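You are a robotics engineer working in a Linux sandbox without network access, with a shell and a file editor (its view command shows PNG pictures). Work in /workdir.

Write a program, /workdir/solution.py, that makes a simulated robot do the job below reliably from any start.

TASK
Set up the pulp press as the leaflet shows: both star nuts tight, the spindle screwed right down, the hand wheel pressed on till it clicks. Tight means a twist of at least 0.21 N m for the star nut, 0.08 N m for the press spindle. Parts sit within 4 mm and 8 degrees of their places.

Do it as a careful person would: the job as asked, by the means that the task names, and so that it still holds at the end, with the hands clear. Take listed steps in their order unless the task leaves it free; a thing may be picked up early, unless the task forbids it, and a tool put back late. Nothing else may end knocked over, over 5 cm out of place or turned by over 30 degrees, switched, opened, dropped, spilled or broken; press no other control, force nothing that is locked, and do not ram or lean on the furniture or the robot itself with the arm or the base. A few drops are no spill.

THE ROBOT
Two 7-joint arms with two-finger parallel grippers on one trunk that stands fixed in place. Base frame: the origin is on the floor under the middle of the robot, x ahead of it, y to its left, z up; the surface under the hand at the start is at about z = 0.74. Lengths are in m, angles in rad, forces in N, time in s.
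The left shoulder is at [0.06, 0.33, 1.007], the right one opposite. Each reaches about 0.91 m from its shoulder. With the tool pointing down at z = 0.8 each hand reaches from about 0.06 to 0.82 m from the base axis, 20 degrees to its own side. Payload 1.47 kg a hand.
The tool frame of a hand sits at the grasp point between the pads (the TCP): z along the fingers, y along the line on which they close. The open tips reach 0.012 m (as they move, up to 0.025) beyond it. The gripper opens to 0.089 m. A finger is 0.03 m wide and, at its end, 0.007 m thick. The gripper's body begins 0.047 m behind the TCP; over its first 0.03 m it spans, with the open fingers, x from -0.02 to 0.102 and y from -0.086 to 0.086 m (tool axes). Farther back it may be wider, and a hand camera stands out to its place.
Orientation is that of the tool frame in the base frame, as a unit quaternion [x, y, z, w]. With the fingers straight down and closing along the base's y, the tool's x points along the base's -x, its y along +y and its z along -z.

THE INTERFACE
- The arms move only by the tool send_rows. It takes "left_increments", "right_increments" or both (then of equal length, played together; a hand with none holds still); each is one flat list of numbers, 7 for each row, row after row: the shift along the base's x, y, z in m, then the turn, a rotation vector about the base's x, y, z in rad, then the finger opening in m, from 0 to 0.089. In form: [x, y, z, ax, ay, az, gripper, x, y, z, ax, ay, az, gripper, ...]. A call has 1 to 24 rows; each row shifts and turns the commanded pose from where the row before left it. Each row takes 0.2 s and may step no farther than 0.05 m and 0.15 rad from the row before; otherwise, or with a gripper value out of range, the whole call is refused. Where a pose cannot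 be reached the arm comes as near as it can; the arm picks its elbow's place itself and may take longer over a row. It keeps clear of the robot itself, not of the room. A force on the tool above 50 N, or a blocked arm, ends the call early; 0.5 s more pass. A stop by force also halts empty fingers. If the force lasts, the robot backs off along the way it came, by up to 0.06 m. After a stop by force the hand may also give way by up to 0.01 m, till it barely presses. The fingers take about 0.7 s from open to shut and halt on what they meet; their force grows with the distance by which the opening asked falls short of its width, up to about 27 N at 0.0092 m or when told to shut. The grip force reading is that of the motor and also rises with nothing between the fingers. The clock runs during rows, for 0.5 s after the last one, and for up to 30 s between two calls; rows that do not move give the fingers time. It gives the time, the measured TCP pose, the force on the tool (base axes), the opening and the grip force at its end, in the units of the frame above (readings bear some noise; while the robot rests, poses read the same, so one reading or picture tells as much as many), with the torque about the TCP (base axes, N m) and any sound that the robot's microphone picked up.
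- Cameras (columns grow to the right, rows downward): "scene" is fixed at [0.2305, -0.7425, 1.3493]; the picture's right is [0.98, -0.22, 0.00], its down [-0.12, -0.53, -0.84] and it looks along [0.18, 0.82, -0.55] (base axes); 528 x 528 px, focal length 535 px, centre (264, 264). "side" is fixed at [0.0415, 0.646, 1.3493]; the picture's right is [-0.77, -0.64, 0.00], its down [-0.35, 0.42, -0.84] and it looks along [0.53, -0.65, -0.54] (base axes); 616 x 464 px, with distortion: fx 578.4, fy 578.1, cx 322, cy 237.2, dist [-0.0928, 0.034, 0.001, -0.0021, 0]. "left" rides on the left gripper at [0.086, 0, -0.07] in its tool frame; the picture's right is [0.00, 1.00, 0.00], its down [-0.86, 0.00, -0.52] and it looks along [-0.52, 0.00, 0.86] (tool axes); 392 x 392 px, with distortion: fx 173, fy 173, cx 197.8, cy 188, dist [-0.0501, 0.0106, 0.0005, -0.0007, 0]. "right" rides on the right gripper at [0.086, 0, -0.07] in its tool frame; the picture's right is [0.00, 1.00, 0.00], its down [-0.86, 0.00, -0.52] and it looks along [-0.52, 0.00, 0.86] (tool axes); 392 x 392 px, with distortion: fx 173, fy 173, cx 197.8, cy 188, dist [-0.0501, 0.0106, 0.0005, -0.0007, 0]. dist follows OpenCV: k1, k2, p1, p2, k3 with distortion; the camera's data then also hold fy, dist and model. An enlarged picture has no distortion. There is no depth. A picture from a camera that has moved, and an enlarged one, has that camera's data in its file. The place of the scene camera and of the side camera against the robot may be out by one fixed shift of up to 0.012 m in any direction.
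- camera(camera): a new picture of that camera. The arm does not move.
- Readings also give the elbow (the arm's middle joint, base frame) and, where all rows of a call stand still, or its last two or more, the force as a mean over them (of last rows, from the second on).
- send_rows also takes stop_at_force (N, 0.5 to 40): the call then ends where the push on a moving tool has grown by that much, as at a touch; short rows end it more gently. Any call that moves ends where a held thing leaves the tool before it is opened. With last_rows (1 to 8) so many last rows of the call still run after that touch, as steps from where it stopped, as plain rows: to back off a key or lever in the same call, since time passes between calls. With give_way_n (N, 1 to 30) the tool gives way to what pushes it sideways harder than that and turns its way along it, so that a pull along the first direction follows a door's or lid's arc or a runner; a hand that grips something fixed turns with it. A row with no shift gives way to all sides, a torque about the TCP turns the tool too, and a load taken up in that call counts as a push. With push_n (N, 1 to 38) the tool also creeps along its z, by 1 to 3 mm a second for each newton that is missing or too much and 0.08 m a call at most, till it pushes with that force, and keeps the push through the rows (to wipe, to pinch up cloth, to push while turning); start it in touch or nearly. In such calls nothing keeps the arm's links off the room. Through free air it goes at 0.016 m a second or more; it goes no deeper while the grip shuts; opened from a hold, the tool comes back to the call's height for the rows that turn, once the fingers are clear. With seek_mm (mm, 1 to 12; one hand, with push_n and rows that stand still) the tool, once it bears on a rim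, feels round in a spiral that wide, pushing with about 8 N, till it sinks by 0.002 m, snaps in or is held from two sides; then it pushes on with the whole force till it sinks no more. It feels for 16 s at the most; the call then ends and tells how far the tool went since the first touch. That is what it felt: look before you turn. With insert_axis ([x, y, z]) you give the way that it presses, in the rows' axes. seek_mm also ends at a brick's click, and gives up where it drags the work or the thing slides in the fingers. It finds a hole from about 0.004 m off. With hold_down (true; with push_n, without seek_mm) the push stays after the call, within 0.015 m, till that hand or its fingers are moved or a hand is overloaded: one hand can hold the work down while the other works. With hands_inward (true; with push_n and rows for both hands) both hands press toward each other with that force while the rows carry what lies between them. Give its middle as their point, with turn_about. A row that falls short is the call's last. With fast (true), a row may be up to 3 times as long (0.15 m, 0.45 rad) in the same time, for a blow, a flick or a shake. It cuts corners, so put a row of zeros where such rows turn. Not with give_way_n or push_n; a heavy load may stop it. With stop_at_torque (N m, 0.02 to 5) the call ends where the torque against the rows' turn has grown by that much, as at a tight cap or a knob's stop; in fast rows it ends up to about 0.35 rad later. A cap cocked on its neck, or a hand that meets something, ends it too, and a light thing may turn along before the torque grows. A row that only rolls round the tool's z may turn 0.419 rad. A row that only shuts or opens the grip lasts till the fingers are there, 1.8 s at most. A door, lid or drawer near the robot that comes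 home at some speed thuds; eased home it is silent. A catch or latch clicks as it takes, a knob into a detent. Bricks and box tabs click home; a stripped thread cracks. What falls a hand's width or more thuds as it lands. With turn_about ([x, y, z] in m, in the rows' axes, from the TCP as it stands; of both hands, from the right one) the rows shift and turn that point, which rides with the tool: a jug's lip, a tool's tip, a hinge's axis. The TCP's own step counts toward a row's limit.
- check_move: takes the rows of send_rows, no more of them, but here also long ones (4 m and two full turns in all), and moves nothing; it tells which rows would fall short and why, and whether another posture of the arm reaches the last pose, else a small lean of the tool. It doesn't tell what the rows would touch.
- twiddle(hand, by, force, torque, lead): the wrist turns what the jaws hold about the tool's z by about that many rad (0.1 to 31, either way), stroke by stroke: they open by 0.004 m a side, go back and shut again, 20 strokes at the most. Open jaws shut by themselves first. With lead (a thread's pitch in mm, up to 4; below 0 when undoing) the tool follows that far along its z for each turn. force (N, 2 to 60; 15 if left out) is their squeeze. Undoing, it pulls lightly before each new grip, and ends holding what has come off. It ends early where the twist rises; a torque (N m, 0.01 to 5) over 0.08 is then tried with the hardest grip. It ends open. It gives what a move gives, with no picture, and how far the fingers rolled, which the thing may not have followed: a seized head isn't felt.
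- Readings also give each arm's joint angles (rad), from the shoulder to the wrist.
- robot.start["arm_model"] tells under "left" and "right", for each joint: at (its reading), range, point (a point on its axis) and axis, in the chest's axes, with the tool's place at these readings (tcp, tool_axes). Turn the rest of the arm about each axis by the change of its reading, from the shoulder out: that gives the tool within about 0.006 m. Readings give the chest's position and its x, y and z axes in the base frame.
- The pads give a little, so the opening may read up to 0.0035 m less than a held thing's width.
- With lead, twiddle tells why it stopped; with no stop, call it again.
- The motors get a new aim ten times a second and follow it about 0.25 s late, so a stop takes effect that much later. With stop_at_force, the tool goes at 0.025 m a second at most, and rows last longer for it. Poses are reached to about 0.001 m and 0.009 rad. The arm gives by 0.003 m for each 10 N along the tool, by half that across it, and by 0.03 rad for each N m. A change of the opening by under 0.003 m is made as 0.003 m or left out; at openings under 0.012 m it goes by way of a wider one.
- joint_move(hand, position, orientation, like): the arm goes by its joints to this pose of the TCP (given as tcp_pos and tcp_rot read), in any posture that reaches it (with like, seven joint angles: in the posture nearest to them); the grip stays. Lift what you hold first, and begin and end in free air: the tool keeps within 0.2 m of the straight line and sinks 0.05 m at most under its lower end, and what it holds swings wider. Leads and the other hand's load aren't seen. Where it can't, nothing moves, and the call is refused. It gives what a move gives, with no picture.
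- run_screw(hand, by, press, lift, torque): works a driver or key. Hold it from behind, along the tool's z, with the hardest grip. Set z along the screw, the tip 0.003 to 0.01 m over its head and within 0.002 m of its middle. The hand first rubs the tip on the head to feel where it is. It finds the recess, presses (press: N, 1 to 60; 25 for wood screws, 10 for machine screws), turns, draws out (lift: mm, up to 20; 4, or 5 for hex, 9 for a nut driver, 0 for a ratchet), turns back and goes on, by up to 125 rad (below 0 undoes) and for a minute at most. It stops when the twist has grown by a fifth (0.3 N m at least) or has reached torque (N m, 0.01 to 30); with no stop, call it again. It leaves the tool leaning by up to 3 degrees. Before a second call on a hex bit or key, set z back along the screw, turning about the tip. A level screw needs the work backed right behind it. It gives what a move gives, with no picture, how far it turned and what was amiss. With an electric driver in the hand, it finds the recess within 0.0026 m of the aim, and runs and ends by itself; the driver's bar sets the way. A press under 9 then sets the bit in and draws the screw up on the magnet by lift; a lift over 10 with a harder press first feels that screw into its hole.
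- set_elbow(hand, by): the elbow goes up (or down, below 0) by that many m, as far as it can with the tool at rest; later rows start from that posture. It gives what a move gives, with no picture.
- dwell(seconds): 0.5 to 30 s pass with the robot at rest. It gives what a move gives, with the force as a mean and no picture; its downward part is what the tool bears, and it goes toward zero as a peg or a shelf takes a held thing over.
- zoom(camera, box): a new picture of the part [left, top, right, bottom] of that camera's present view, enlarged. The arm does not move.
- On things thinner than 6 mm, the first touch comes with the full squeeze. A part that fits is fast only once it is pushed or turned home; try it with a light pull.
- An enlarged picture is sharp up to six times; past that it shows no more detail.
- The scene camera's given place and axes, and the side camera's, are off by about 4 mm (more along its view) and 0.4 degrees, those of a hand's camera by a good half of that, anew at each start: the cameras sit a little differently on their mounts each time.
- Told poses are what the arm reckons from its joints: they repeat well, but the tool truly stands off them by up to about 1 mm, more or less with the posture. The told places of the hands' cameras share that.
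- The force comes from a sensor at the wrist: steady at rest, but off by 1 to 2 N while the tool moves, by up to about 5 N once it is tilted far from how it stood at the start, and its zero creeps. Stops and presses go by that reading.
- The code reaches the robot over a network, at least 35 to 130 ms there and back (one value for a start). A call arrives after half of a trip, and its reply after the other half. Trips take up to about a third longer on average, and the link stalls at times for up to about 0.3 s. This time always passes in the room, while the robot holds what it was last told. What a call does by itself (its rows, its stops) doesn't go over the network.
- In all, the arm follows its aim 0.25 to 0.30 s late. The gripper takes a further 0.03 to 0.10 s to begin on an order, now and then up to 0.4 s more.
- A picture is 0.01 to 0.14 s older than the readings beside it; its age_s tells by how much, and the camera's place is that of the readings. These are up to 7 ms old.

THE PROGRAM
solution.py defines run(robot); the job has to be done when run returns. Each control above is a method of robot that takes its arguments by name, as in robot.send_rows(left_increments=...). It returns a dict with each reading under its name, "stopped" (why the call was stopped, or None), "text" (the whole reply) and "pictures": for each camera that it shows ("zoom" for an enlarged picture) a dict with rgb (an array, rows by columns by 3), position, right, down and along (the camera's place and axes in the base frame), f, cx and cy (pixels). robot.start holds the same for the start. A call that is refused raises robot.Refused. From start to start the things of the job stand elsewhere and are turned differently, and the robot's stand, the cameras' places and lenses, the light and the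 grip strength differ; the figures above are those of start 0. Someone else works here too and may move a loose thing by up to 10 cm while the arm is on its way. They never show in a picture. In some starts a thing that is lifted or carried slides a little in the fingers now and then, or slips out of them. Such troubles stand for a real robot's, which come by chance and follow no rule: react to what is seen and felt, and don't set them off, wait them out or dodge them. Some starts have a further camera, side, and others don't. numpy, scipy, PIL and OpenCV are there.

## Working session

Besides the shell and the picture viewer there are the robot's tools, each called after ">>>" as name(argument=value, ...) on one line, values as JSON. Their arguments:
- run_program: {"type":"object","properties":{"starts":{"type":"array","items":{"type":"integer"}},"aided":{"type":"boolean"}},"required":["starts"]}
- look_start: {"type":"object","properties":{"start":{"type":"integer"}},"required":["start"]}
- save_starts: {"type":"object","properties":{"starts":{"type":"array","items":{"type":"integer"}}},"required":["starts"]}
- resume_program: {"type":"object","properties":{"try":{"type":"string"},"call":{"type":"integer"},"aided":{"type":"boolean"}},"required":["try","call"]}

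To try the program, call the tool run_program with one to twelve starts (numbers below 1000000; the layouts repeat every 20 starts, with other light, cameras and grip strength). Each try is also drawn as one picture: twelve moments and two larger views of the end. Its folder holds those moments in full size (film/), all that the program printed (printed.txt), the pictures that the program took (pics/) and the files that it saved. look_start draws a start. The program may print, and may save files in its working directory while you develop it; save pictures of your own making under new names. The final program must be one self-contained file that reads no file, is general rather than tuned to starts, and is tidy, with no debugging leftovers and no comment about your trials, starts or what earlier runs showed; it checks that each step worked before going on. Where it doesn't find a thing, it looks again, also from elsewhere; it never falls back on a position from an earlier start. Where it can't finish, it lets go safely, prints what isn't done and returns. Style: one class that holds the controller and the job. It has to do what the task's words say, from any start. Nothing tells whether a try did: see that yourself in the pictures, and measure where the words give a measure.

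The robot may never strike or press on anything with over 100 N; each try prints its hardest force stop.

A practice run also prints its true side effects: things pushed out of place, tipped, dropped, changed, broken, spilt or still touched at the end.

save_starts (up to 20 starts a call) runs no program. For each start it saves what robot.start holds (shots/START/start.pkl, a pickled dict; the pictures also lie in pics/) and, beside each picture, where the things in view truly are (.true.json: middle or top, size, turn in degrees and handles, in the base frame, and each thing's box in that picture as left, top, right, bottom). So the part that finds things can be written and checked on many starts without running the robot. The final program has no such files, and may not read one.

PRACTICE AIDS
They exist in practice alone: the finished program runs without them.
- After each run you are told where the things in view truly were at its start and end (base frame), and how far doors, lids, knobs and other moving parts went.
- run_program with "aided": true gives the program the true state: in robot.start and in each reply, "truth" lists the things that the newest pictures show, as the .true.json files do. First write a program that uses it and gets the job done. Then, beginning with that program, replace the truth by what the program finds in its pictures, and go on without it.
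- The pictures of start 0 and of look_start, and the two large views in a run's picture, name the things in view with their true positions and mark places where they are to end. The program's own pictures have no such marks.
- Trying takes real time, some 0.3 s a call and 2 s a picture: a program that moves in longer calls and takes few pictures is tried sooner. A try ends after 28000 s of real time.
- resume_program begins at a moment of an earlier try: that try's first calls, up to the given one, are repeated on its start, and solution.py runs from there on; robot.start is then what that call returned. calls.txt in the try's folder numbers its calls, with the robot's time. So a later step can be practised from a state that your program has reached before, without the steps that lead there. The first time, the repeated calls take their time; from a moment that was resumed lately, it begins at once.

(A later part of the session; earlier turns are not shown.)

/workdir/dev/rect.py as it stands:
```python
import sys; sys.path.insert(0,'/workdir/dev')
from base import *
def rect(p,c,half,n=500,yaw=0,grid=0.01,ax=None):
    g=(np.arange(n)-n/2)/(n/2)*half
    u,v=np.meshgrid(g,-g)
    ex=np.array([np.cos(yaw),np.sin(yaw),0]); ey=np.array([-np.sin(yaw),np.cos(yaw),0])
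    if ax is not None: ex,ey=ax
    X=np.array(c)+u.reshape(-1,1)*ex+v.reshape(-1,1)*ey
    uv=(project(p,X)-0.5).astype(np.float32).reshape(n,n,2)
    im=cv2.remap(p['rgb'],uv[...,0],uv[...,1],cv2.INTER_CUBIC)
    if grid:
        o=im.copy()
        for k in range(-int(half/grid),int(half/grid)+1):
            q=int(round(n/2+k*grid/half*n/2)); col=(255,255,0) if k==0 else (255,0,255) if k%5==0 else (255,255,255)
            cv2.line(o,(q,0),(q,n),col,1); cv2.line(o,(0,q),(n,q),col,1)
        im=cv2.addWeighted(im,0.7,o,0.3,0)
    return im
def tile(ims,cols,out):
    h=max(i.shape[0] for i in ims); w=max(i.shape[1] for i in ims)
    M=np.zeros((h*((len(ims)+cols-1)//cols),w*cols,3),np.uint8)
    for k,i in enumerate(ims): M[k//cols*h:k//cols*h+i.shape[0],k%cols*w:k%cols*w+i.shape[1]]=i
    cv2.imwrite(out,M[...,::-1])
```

View /workdir/dev/a.png

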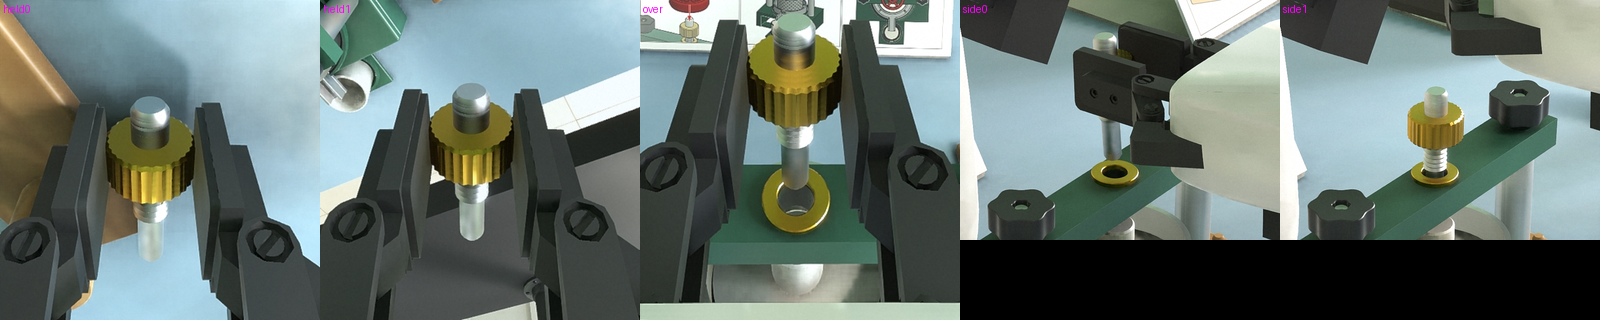

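```bash
cd /workdir; ls; ls dev runs; nproc; free -g
```

```text
dev
pics
runs
shots
solution.py
start0
dev:
a.png
b.png
base.py
e0.pkl
m_left.png
m_right.png
m_scene.png
m_side.png
metro.py
mont.py
pk.py
qL.pkl
rect.py
show.py

runs:
002_start0
003_start0
004_start0
005_start0
006_start0
007_start0
008_start0
2
               total        used        free      shared  buff/cache   available
Mem:               3           0           3           0           0           3
Swap:              0           0           0
```

```bash
cd /workdir; cat dev/base.py; cat dev/metro.py; cat solution.py | tail -80
```

```text
import numpy as np, cv2, pickle
from scipy.spatial.transform import Rotation as Rot
CAM_P=np.array([0.086,0,-0.07])
def down(yaw): return Rot.from_euler('z',yaw).as_matrix()@np.diag([-1.,1,-1])
def project(p,X):
    d=np.atleast_2d(X)-p['position']
    z=d@p['along']; x=d@p['right']/z; y=d@p['down']/z
    if 'dist' in p:
        k1,k2,p1,p2,k3=p['dist']; r2=x*x+y*y; g=1+r2*(k1+r2*(k2+r2*k3))
        x,y=x*g+2*p1*x*y+p2*(r2+2*x*x),y*g+p1*(r2+2*y*y)+2*p2*x*y
    return np.stack([p['cx']+p['f']*x,p['cy']+p.get('fy',p['f'])*y],-1)
class Base:
    def __init__(s,robot):
        s.robot=robot; s.r=robot.start; s.open={h:s.r[h+'_gripper_width'] for h in('left','right')}
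        s.open={h:min(0.089,v+0.0003) for h,v in s.open.items()}
        s.pics={}; s.view={}
    def pos(s,h): return np.array(s.r[h+'_tcp_pos'])
    def rot(s,h): return Rot.from_quat(s.r[h+'_tcp_rot']).as_matrix()
    def call(s,name,**k):
        r=getattr(s.robot,name)(**k)
        if 'left_tcp_pos' in r: s.r=r
        return r
    def rows(s,h,rows,**k):
        for i in range(0,len(rows),24):
            r=s.call('send_rows',**{h+'_increments':[float(v) for row in rows[i:i+24] for v in row]},**k)
            if r['stopped']: print('STOP',r['stopped']); break
        return r
    def move(s,h,p=None,R=None,turn=None,op=None,step=0.04,**k):
        if op is not None: s.open[h]=op
        d=np.zeros(3) if p is None else np.array(p)-s.pos(h)
        w=np.zeros(3) if R is None else Rot.from_matrix(R@s.rot(h).T).as_rotvec()
        if turn is not None: w=np.array([0,0,turn])
        n=max(1,int(np.ceil(max(np.linalg.norm(d)/step,np.linalg.norm(w)/0.14))))
        return s.rows(h,[[*(d/n),*(w/n),s.open[h]]]*n,**k)
    def yaw(s,h):
        R=s.rot(h); y=np.arctan2(-R[1,0],-R[0,0])
        return (y+0.3)%(2*np.pi)-0.3 if h=='left' else (y-0.3)%(2*np.pi)+0.3-2*np.pi
    def goto(s,h,p,yaw,**k):
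        return s.move(h,p,turn=yaw-s.yaw(h),**k)
    def cam(s,c,name=None):
        p=s.robot.camera(camera=c)['pictures'][c]; s.view[c]=p
        if name: s.keep(name,p,c)
        return p
    def keep(s,name,p,c):
        p=dict(p); p['cam']=c
        if c in('left','right'): p['tcp']=s.pos(c); p['R']=s.rot(c); p['q']=s.r[c+'_joint angles']; p['w']=s.r[c+'_gripper_width']
        s.pics[name]=p
    def now(s,c):
        p=dict(s.robot.start['pictures'][c])
        if c in('left','right'):
            r0=s.robot.start; R0=Rot.from_quat(r0[c+'_tcp_rot']).as_matrix(); T=s.rot(c)@R0.T
            p['position']=s.pos(c)+T@(p['position']-np.array(r0[c+'_tcp_pos']))
            for k in('right','down','along'): p[k]=T@p[k]
        return p
    def zoom(s,c,X,rad,name):
        p=s.now(c); uv=project(p,np.array(X)+rad*np.vstack([p['right'],-p['right'],p['down'],-p['down']]))
        m=(uv.min(0)+uv.max(0))/2; hw=max((uv.max(0)-uv.min(0)).max()/2,33)
        H,W=p['rgb'].shape[:2]; m=np.clip(m,hw,[W-hw,H-hw])
        z=s.robot.zoom(camera=c,box=[float(v) for v in(*(m-hw),*(m+hw))])['pictures']['zoom']
        s.keep(name,z,c); return z
    def save(s,f='pics.pkl'): pickle.dump(s.pics,open(f,'wb'))
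    def show(s,h,tag=''):
        r=s.r; print(tag,'t',r['time_s'],h,r[h+'_tcp_pos'],r[h+'_tcp_rot'],'F',r[h+'_force'],'T',r[h+'_wrist_torque'],'w',r[h+'_gripper_width'],'g',r[h+'_finger_force'],r['stopped'] or '')
class Arm:
    def __init__(s,m,chest):
        s.at=np.array(m['at']); s.w=np.array(m['axis']); s.w/=np.linalg.norm(s.w,axis=1,keepdims=True); s.p=np.array(m['point'])+chest
        s.t=np.array(m['tcp'])+chest; s.R=np.array(m['tool_axes']).T; s.lim=np.array(m['range']); s.sg=s.w[0,2]
    def fk(s,q):
        Rs=Rot.from_rotvec(s.w*(q-s.at)[:,None]).as_matrix(); R=np.eye(3); t=np.zeros(3); W=[];P=[]
        for i in range(7):
            W.append(R@s.w[i]); P.append(R@s.p[i]+t); t=t+R@(s.p[i]-Rs[i]@s.p[i]); R=R@Rs[i]
        p=R@s.t+t; W=np.array(W); return p,R@s.R,np.vstack([np.cross(W,p-np.array(P)).T,W.T])
    def ik(s,p,R):
        az=np.arctan2(*(p-s.p[0])[1::-1]); yaw=np.arctan2(-R[1,1]*0+(-R[0,1]),R[1,1])
        q=np.array([s.sg*az,0.1,0,1.9,0,1.2,(s.sg*(az-yaw))%(2*np.pi)-np.pi])
        for _ in range(40):
            a,B,J=s.fk(q); e=np.r_[p-a,Rot.from_matrix(R@B.T).as_rotvec()]; J[:,2]=0
            if np.abs(e).max()<1e-4: return q
            d=J.T@np.linalg.solve(J@J.T+1e-5*np.eye(6),e); q=q+d*min(1,0.4/np.abs(d).max())
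rad=np.radians
class Job(Base):
    def __init__(s,robot):
        super().__init__(robot); r=robot.start
        am=r.get('arm_model') or pickle.load(open('/workdir/shots/0/start.pkl','rb'))['arm_model']
        s.arm={h:Arm(am[h],np.array([0,0,1.007])) for h in('left','right')}
    def say(b,h,t):
        r=b.r; x=[l[:260] for l in r['text'].split('\n') if not l.startswith(('left_','right_','chest','time_s','truth','stopped in row')) and 'allow a turn' not in l]
        print(t,'t',r['time_s'],r[h+'_tcp_pos'],'F',r[h+'_force'],'T',r[h+'_wrist_torque'],'w',r[h+'_gripper_width'],'q',np.round(r[h+'_joint angles'],2).tolist(),'STOP' if r['stopped'] else '',x or '')
    def rows(s,h,rows,**k):
        for i in range(0,len(rows),24):
            r=s.call('send_rows',**{h+'_increments':[float(v) for row in rows[i:i+24] for v in row]},**k)
            if r['stopped']: break
        return r
    def jm(s,h,p,R):
        q=s.arm[h].ik(np.array(p),R)
        s.call('joint_move',hand=h,position=[float(v) for v in p],orientation=Rot.from_matrix(R).as_quat().tolist(),like=q.tolist())
    def to(s,h,p,R,**k):
        q=s.arm[h].ik(np.array(p),R); q0=np.array(s.r[h+'_joint angles']); sg=s.arm[h].sg
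        R0=s.rot(h); y0=np.arctan2(-R0[0,1],R0[1,1]); y1=np.arctan2(-R[0,1],R[1,1])
        est=sg*((q[0]+q[2])-(q0[0]+q0[2])-(q[6]-q0[6])); d=(y1-y0-est+np.pi)%(2*np.pi)-np.pi+est
        if abs(d)>0.5: s.move(h,p,turn=d,**k)
        return s.move(h,p,R,**k)
    def truth(s,name,near):
        T=[t for t in s.r['truth'] if t['name']==name]
        return min(T,key=lambda t:np.hypot(t['centre'][0]-near[0],t['centre'][1]-near[1]))
    def pick(b,h,xy,z,yaw,op,name,up=0.96,tr=None):
        b.jm(h,[*xy,up],down(yaw)); b.say(h,name+' jm')
        if tr:
            b.call('camera',camera=h); b.r['truth']=b.robot.camera(camera=h)['truth']; xy=b.truth(tr,xy)['centre'][:2]; print(xy)
        b.to(h,[*xy,z+0.04],down(yaw),op=op); b.to(h,[*xy,z+0.04],down(yaw)); b.move(h,[*xy,z],step=0.01)
        b.move(h,op=0.0); b.say(h,name+' grip'); b.move(h,[*xy,z+0.06],step=0.015); b.move(h,[*xy,up])
    def put(b,h,xy,z,yaw,op,name,up=0.96,above=0.02):
        b.to(h,[*xy,up],down(yaw)); b.to(h,[*xy,z+above],down(yaw));b.to(h,[*xy,z+above],down(yaw))
        b.move(h,[*xy,z-0.006],stop_at_force=7,step=0.003); b.say(h,name+' put want %.4f'%z)
        if op: b.move(h,op=op); b.move(h,[*xy,up])
import sys; sys.path.insert(0,'/workdir/dev')
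from rect import *
from scipy.optimize import least_squares
def circ(c,r,n=48,a0=0,a1=2*np.pi):
    a=a0+(np.arange(n)+.5)/n*(a1-a0); z=0*a
    return np.array(c)+r*np.stack([np.cos(a),np.sin(a),z],1),np.stack([-np.sin(a),np.cos(a),z],1)
def seg(a,b,n=16):
    a,b=np.array(a,float),np.array(b,float); t=((np.arange(n)+.5)/n)[:,None]
    return a+t*(b-a),np.tile((b-a)/np.linalg.norm(b-a),(n,1))
def cat(*c): return np.vstack([a for a,b in c]),np.vstack([b for a,b in c])
def place(m,x,y,z,yaw):
    R=Rot.from_euler('z',yaw).as_matrix(); return m[0]@R.T+[x,y,z],m[1]@R.T
def fixcam(p,e):
    q=dict(p); R=p['R']; D=R@Rot.from_rotvec(e[3:]).as_matrix()@R.T
    q['position']=p['position']+R@e[:3]
    for k in('right','down','along'): q[k]=D@p[k]
    return q
def edges(p,X,T,reach):
    uv=project(p,X); t=project(p,X+1e-4*T)-uv; t/=np.linalg.norm(t,axis=1,keepdims=True); n=t[:,::-1]*[1,-1]
    s=np.arange(-reach-1.5,reach+1.6,0.5)
    g=(uv[:,None,None]+n[:,None,None]*s[None,:,None,None]+t[:,None,None]*np.array([-1.5,0,1.5])[None,None,:,None]-0.5).astype(np.float32)
    im=cv2.GaussianBlur(p['rgb'].astype(np.float32),(0,0),0.7)
    c=cv2.remap(im,g[...,0].reshape(len(X),-1),g[...,1].reshape(len(X),-1),cv2.INTER_LINEAR).reshape(len(X),len(s),3,3).mean(2)
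    d=np.linalg.norm(c[:,2:]-c[:,:-2],axis=2); s=s[1:-1]
    pk=np.zeros_like(d); pk[:,1:-1]=np.where((d[:,1:-1]>=d[:,2:])&(d[:,1:-1]>=d[:,:-2]),d[:,1:-1],0)
    k=np.clip((pk*np.exp(-(s/reach)**2)).argmax(1),1,len(s)-2); i=np.arange(len(X))
    a,b,cc=d[i,k-1],d[i,k],d[i,k+1]; off=s[k]+0.25*(a-cc)/np.minimum(a-2*b+cc,-1e-6)
    H,W=im.shape[:2]; ok=(pk[i,k]>3)&(uv.min(1)>reach+3)&(uv[:,0]<W-reach-3)&(uv[:,1]<H-reach-3)
    return uv+n*off[:,None],n,ok*np.minimum(pk[i,k]/12,1)
def solve(items,par,fixed,reaches,prior=None):
    # items: (pic, fn(par)->(X,T)); camera error in par e0..e5
    keys=[k for k in par if k not in fixed]
    def un(v): return {**par,**dict(zip(keys,v))}
    def cam(p,q): return fixcam(p,np.array([q.get('e%d'%i,0) for i in range(6)]))
    v=np.array([par[k] for k in keys],float)
    for reach in reaches:
        q=un(v); M=[]
        for p,f in items:
            X,T=f(q); c=cam(p,q); sc=p['f']/np.median((X-p['position'])@p['along'])
            M.append(edges(c,X,T,max(2,reach*sc))+(sc,))
        def res(v):
            q=un(v); r=[((project(cam(p,q),f(q)[0])-m)*n).sum(1)*w for (p,f),(m,n,w,sc) in zip(items,M)]
            return np.concatenate(r+[np.array([q.get('e%d'%i,0)/s*0.3 for i,s in enumerate([.003]*3+[.006]*3)])])
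        o=least_squares(res,v,loss='cauchy',f_scale=max(0.4,reach*500),x_scale=1e-3); v=o.x
    q=un(v); print('med res px',np.median(np.abs(o.fun[o.fun!=0])).round(3),{k:round(float(q[k])*1000,2) for k in keys})
    return q,cam
def draw(p,X,k=2):
    im=cv2.resize(p['rgb'],None,fx=k,fy=k,interpolation=cv2.INTER_CUBIC)
    for u in project(p,X): cv2.circle(im,(int(u[0]*k),int(u[1]*k)),1,(255,0,255),-1)
    return im
    def fk(s,q):
        Rs=Rot.from_rotvec(s.w*(q-s.at)[:,None]).as_matrix(); R=np.eye(3); t=np.zeros(3); W=[];P=[]
        for i in range(7):
            W.append(R@s.w[i]); P.append(R@s.p[i]+t); t=t+R@(s.p[i]-Rs[i]@s.p[i]); R=R@Rs[i]
        p=R@s.t+t; W=np.array(W); return p,R@s.R,np.vstack([np.cross(W,p-np.array(P)).T,W.T])
    def ik(s,p,R):
        az=np.arctan2(*(p-s.p[0])[1::-1]); yaw=np.arctan2(-R[1,1]*0+(-R[0,1]),R[1,1])
        q=np.array([s.sg*az,0.1,0,1.9,0,1.2,(s.sg*(az-yaw))%(2*np.pi)-np.pi])
        for _ in range(40):
            a,B,J=s.fk(q); e=np.r_[p-a,Rot.from_matrix(R@B.T).as_rotvec()]; J[:,2]=0
            if np.abs(e).max()<1e-4: return q
            d=J.T@np.linalg.solve(J@J.T+1e-5*np.eye(6),e); q=q+d*min(1,0.4/np.abs(d).max())
rad=np.radians
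class Job(Base):
    def __init__(s,robot):
        super().__init__(robot); r=robot.start
        am=r.get('arm_model') or pickle.load(open('/workdir/shots/0/start.pkl','rb'))['arm_model']
        s.arm={h:Arm(am[h],np.array([0,0,1.007])) for h in('left','right')}
    def say(b,h,t):
        r=b.r; x=[l[:260] for l in r['text'].split('\n') if not l.startswith(('left_','right_','chest','time_s','truth','stopped in row')) and 'allow a turn' not in l]
        print(t,'t',r['time_s'],r[h+'_tcp_pos'],'F',r[h+'_force'],'T',r[h+'_wrist_torque'],'w',r[h+'_gripper_width'],'q',np.round(r[h+'_joint angles'],2).tolist(),'STOP' if r['stopped'] else '',x or '')
    def rows(s,h,rows,**k):
        for i in range(0,len(rows),24):
            r=s.call('send_rows',**{h+'_increments':[float(v) for row in rows[i:i+24] for v in row]},**k)
            if r['stopped']: break
        return r
    def jm(s,h,p,R):
        q=s.arm[h].ik(np.array(p),R)
        s.call('joint_move',hand=h,position=[float(v) for v in p],orientation=Rot.from_matrix(R).as_quat().tolist(),like=q.tolist())
    def to(s,h,p,R,**k):
        q=s.arm[h].ik(np.array(p),R); q0=np.array(s.r[h+'_joint angles']); sg=s.arm[h].sg
        R0=s.rot(h); y0=np.arctan2(-R0[0,1],R0[1,1]); y1=np.arctan2(-R[0,1],R[1,1])
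        est=sg*((q[0]+q[2])-(q0[0]+q0[2])-(q[6]-q0[6])); d=(y1-y0-est+np.pi)%(2*np.pi)-np.pi+est
        if abs(d)>0.5: s.move(h,p,turn=d,**k)
        return s.move(h,p,R,**k)
    def truth(s,name,near):
        T=[t for t in s.r['truth'] if t['name']==name]
        return min(T,key=lambda t:np.hypot(t['centre'][0]-near[0],t['centre'][1]-near[1]))
    def pick(b,h,xy,z,yaw,op,name,up=0.96,tr=None):
        b.jm(h,[*xy,up],down(yaw)); b.say(h,name+' jm')
        if tr:
            b.call('camera',camera=h); b.r['truth']=b.robot.camera(camera=h)['truth']; xy=b.truth(tr,xy)['centre'][:2]; print(xy)
        b.to(h,[*xy,z+0.04],down(yaw),op=op); b.to(h,[*xy,z+0.04],down(yaw)); b.move(h,[*xy,z],step=0.01)
        b.move(h,op=0.0); b.say(h,name+' grip'); b.move(h,[*xy,z+0.06],step=0.015); b.move(h,[*xy,up])
    def put(b,h,xy,z,yaw,op,name,up=0.96,above=0.02):
        b.to(h,[*xy,up],down(yaw)); b.to(h,[*xy,z+above],down(yaw));b.to(h,[*xy,z+above],down(yaw))
        b.move(h,[*xy,z-0.006],stop_at_force=7,step=0.003); b.say(h,name+' put want %.4f'%z)
        if op: b.move(h,op=op); b.move(h,[*xy,up])
def run(robot):
    b=Job(robot); pick,put=b.pick,b.put; h='right'
    S=np.array([0.513,0.020]); sy=rad(-89.7); ex=np.array([np.cos(sy),np.sin(sy)]); ey=np.array([-ex[1],ex[0]])
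    b.call('dwell',seconds=0.5); b.open[h]=0.045
    def zoom(c,X,r,name):
        p=robot.camera(camera=c)['pictures'][c]; uv=project(p,np.array(X)+r*np.vstack([p['right'],-p['right'],p['down'],-p['down']]))
        m=(uv.min(0)+uv.max(0))/2; hw=max((uv.max(0)-uv.min(0)).max()/2,33)
        b.keep(name,robot.zoom(camera=c,box=[float(v) for v in(*(m-hw),*(m+hw))])['pictures']['zoom'],c)
    def tr(n,at):
        b.r['truth']=robot.camera(camera='side')['truth']; t=b.truth(n,at); print('   truth',n,t['centre'],t['yaw'],t['tilt'])
    N=S-0.073*ex
    b.move(h,op=0.045); b.move(h,b.pos(h)+[0,0,0.003]); tr('star nut',N)
    for tq in(0.22,0.3,0.4):
        b.call('twiddle',hand=h,by=2.5,force=27,torque=tq,lead=1.25); b.say(h,'tw %s'%tq); tr('star nut',N)
    b.move(h,op=0)
    for k in range(3):
        b.rows(h,[[0,0,0,0,0,-0.02,0]]); b.call('dwell',seconds=1); print(b.r[h+'_wrist_torque'],b.r[h+'_gripper_width'],end=''); b.call('dwell',seconds=1); print(b.r[h+'_wrist_torque'])
    b.move(h,op=0.05); b.move(h,b.pos(h)+[0,0,0.08]); tr('star nut',N)
    up=np.array([0,0,1.]); u=np.array([np.cos(rad(152)),np.sin(rad(152)),0])
    x=-u; z=-up; R=np.stack([x,np.cross(z,x),z],1)
    C=np.array([0.485,-0.166,0.755])-0.013*u; C[2]=0.754
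    c=np.array([-0.004,0,0.015]); p=C-R@c
    b.jm(h,p+[0,0,0.2],R); b.to(h,p+[0,0,0.04],R,op=0.038); b.to(h,p+[0,0,0.04],R)
    b.move(h,p,R,step=0.005,stop_at_force=7); b.say(h,'down'); b.move(h,op=0); b.say(h,'grip'); zoom(h,C,0.05,'held0')
    b.move(h,p+[0,0,0.1],step=0.02); b.move(h,p+[0,0,0.26]); zoom(h,b.pos(h)+b.rot(h)@c,0.05,'held1')
    al=rad(87); d=np.array([1.,0,0]); z=-up*np.cos(al)+d*np.sin(al); x=up*np.sin(al)+d*np.cos(al); R2=np.stack([x,np.cross(z,x),z],1)
    top=np.array([*S,0.895+0.046]); p=top-R2@c
    b.to(h,p+[0,0,0.08],down(np.pi)); b.move(h,R=R2); b.say(h,'tilted'); b.move(h,p+[0,0,0.008],R2); b.move(h,p+[0,0,0.008],R2); b.say(h,'over'); print(b.r[h+'_elbow'])
    zoom(h,top-[0,0,0.02],0.05,'over'); zoom('side',top-[0,0,0.02],0.06,'side0')
    b.move(h,p-[0,0,0.03],step=0.002,stop_at_force=6); b.say(h,'in %s'%(b.pos(h)-p)); tr('press spindle',S)
    b.move(h,op=0.045); b.move(h,b.pos(h)+[-0.0,0,0.07]); tr('press spindle',S);  zoom('side',top-[0,0,0.02],0.06,'side1')
    b.save()
```

```bash
cd /workdir; tail -22 runs/008_start0/calls.txt | cut -c1-200; cat runs/008_start0/printed.txt | cut -c1-330; ls runs/008_start0; python3 -c "
import json;[print(t) for t in json.load(open('shots/0/pics/000_scene.true.json'))]" 2>/dev/null | cut -c1-400 || ls shots/0 shots/0/pics
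```

```text
193 500.1 s send_rows
194 500.2 s camera
195 500.4 s zoom
196 502.2 s send_rows
197 504.0 s send_rows
198 504.1 s camera
199 504.2 s zoom
200 505.9 s send_rows
201 508.9 s send_rows
202 509.9 s send_rows
203 510.8 s send_rows
204 510.9 s camera
205 511.0 s zoom
206 511.1 s camera
207 511.3 s zoom
208 513.8 s send_rows
209 513.9 s camera
210 515.0 s send_rows
211 516.0 s send_rows
212 516.1 s camera
213 516.3 s camera
214 516.4 s zoom
   truth star nut [0.513, 0.093, 0.901] -44.0 0
tw 0.22 t 450.5 [0.5129, 0.0935, 0.9204] F [-0.1, -0.2, -0.8] T [0.05, -0.02, -0.01] w 0.0471 q [0.73, 0.55, 0.03, 1.42, -0.01, 1.16, -1.06] STOP ['fingers rolled: 0.0', 'strokes: 2', 'stopped: the twist at the wrist rose to the torque asked for']
   truth star nut [0.513, 0.093, 0.901] -46.0 0
tw 0.3 t 462.8 [0.5129, 0.0937, 0.9203] F [0.0, -0.1, -0.1] T [0.04, -0.01, -0.01] w 0.0471 q [0.72, 0.55, 0.04, 1.42, -0.01, 1.16, -1.04] STOP ['fingers rolled: 0.017', 'strokes: 2', 'stopped: the twist at the wrist rose to the torque asked for']
   truth star nut [0.513, 0.093, 0.901] -47.0 0
tw 0.4 t 475.2 [0.5126, 0.0943, 0.9201] F [0.0, -0.1, -0.2] T [0.03, 0.01, -0.01] w 0.0471 q [0.72, 0.55, 0.04, 1.42, -0.02, 1.16, -1.02] STOP ['fingers rolled: 0.017', 'strokes: 2', 'stopped: the twist at the wrist rose to the torque asked for']
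   truth star nut [0.513, 0.093, 0.901] -48.0 0
[0.02, 0.1, 0.07] 0.0307[0.19, -0.29, -0.03]
[-0.05, -0.16, 0.19] 0.0307[0.24, -0.29, -0.02]
[-0.03, 0.39, 0.2] 0.0307[-0.17, 0.24, 0.27]
   truth star nut [0.513, 0.093, 0.901] -50.0 0
down t 499.1 [0.5004, -0.1732, 0.7746] F [-0.4, 0.0, 1.3] T [0.03, -0.02, -0.01] w 0.0381 q [0.33, 0.32, 0.01, 2.26, 0.0, 0.56, 0.83] STOP 
grip t 500.1 [0.4998, -0.1737, 0.7754] F [1.1, 0.9, 1.5] T [0.09, -0.05, -0.03] w 0.0276 q [0.33, 0.31, 0.01, 2.26, 0.0, 0.56, 0.83]  
tilted t 508.9 [0.4989, 0.0201, 1.0255] F [0.6, 0.4, -1.5] T [-0.09, -0.08, -0.08] w 0.0276 q [0.68, 0.07, 0.33, 2.33, -1.98, 1.18, 2.46]  
over t 510.8 [0.4984, 0.0196, 0.9541] F [0.4, 0.2, -1.4] T [-0.09, -0.08, -0.05] w 0.0276 q [0.69, 0.24, 0.33, 2.35, -2.06, 1.29, 2.6]  
[0.1401, -0.2419, 1.28]
in [ 7.00991963e-05  1.00000000e-04 -3.47955748e-03] t 513.8 [0.4983, 0.0201, 0.9423] F [0.6, 0.3, -1.6] T [-0.1, -0.11, -0.06] w 0.0276 q [0.7, 0.28, 0.33, 2.34, -2.07, 1.31, 2.62] STOP 
   truth press spindle [0.517, 0.021, 0.924] -147.0 6
   truth press spindle [0.513, 0.02, 0.908] -134.0 0
calls.txt
film
film.png
pics
pics.pkl
printed.txt
solution.py
time_s
things
```

```bash
cd /workdir; ls runs/008_start0/things | head; cat runs/008_start0/time_s; ls shots/0 shots/0/pics; python3 - <<'E'
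import json,glob
f=sorted(glob.glob('shots/0/pics/*scene*.true.json'))[0]
d=json.load(open(f)); 
for t in (d if isinstance(d,list) else d.get('things',d)): print(t)
E
```

```text
shots/0:
pics
start.pkl

shots/0/pics:
000_left.json
000_left.png
000_left.true.json
000_right.json
000_right.png
000_right.true.json
000_scene.json
000_scene.png
000_scene.true.json
000_side.json
000_side.png
000_side.true.json
{'name': 'press stand', 'centre': [0.484, 0.02, 0.824], 'size': [0.18, 0.174, 0.168], 'yaw': -90.0, 'tilt': 0, 'foot_top_z': [0.74, 0.908], 'box': [257, 212, 369, 330]}
{'name': 'catch cup', 'centre': [0.387, 0.249, 0.76], 'size': [0.048, 0.047, 0.04], 'yaw': -96.0, 'tilt': 0, 'foot_top_z': [0.74, 0.78], 'box': [222, 221, 244, 247]}
{'name': 'spouted pan', 'centre': [0.645, 0.209, 0.752], 'size': [0.104, 0.134, 0.024], 'yaw': -96.0, 'tilt': 0, 'foot_top_z': [0.74, 0.764], 'box': [342, 218, 383, 250]}
{'name': 'pulp basket', 'centre': [0.501, 0.242, 0.77], 'size': [0.079, 0.079, 0.06], 'yaw': -85.0, 'tilt': 0, 'foot_top_z': [0.74, 0.8], 'box': [267, 206, 304, 248]}
{'name': 'pressing plate', 'centre': [0.361, 0.164, 0.755], 'size': [0.072, 0.072, 0.03], 'yaw': -86.0, 'tilt': 0, 'foot_top_z': [0.74, 0.77], 'box': [211, 250, 246, 274]}
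{'name': 'press column', 'centre': [0.61, -0.128, 0.793], 'size': [0.018, 0.018, 0.086], 'yaw': -90.0, 'tilt': 0, 'foot_top_z': [0.75, 0.836], 'box': [397, 291, 417, 339]}
{'name': 'press column', 'centre': [0.55, -0.128, 0.793], 'size': [0.018, 0.018, 0.086], 'yaw': -90.0, 'tilt': 0, 'foot_top_z': [0.75, 0.836], 'box': [363, 296, 382, 345]}
{'name': 'press beam', 'centre': [0.347, -0.065, 0.749], 'size': [0.18, 0.028, 0.019], 'yaw': 92.0, 'tilt': 0, 'foot_top_z': [0.74, 0.759], 'box': [223, 299, 264, 377]}
{'name': 'star nut', 'centre': [0.425, -0.11, 0.749], 'size': [0.031, 0.031, 0.018], 'yaw': 92.0, 'tilt': 0, 'foot_top_z': [0.74, 0.758], 'box': [284, 335, 303, 353]}
{'name': 'star nut', 'centre': [0.353, -0.228, 0.749], 'size': [0.031, 0.031, 0.018], 'yaw': -113.0, 'tilt': 0, 'foot_top_z': [0.74, 0.758], 'box': [256, 394, 278, 417]}
{'name': 'press spindle', 'centre': [0.486, -0.166, 0.755], 'size': [0.028, 0.028, 0.066], 'yaw': -119.0, 'tilt': 93, 'foot_top_z': [0.734, 0.776], 'box': [319, 352, 362, 373]}
{'name': 'hand wheel', 'centre': [0.475, -0.265, 0.748], 'size': [0.057, 0.057, 0.016], 'yaw': 28.0, 'tilt': 0, 'foot_top_z': [0.74, 0.756], 'box': [335, 393, 377, 431]}
{'name': 'kale shot bottle', 'centre': [0.43, -0.345, 0.78], 'size': [0.036, 0.036, 0.08], 'yaw': -95.0, 'tilt': 0, 'foot_top_z': [0.74, 0.82], 'box': [329, 420, 366, 481]}
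{'name': 'peg board', 'centre': [0.55, -0.128, 0.76], 'size': [0.052, 0.176, 0.04], 'yaw': -90.0, 'tilt': 0, 'foot_top_z': [0.74, 0.78], 'box': [314, 325, 425, 364]}
{'name': 'ginger shot bottle', 'centre': [0.51, -0.345, 0.78], 'size': [0.036, 0.036, 0.08], 'yaw': -85.0, 'tilt': 0, 'foot_top_z': [0.74, 0.82], 'box': [385, 409, 427, 470]}
{'name': 'beet shot bottle', 'centre': [0.59, -0.345, 0.78], 'size': [0.036, 0.036, 0.08], 'yaw': -75.0, 'tilt': 0, 'foot_top_z': [0.74, 0.82], 'box': [439, 399, 484, 459]}ls: cannot access 'runs/008_start0/things': No such file or directory
cat: runs/008_start0/time_s: No such file or directory
```

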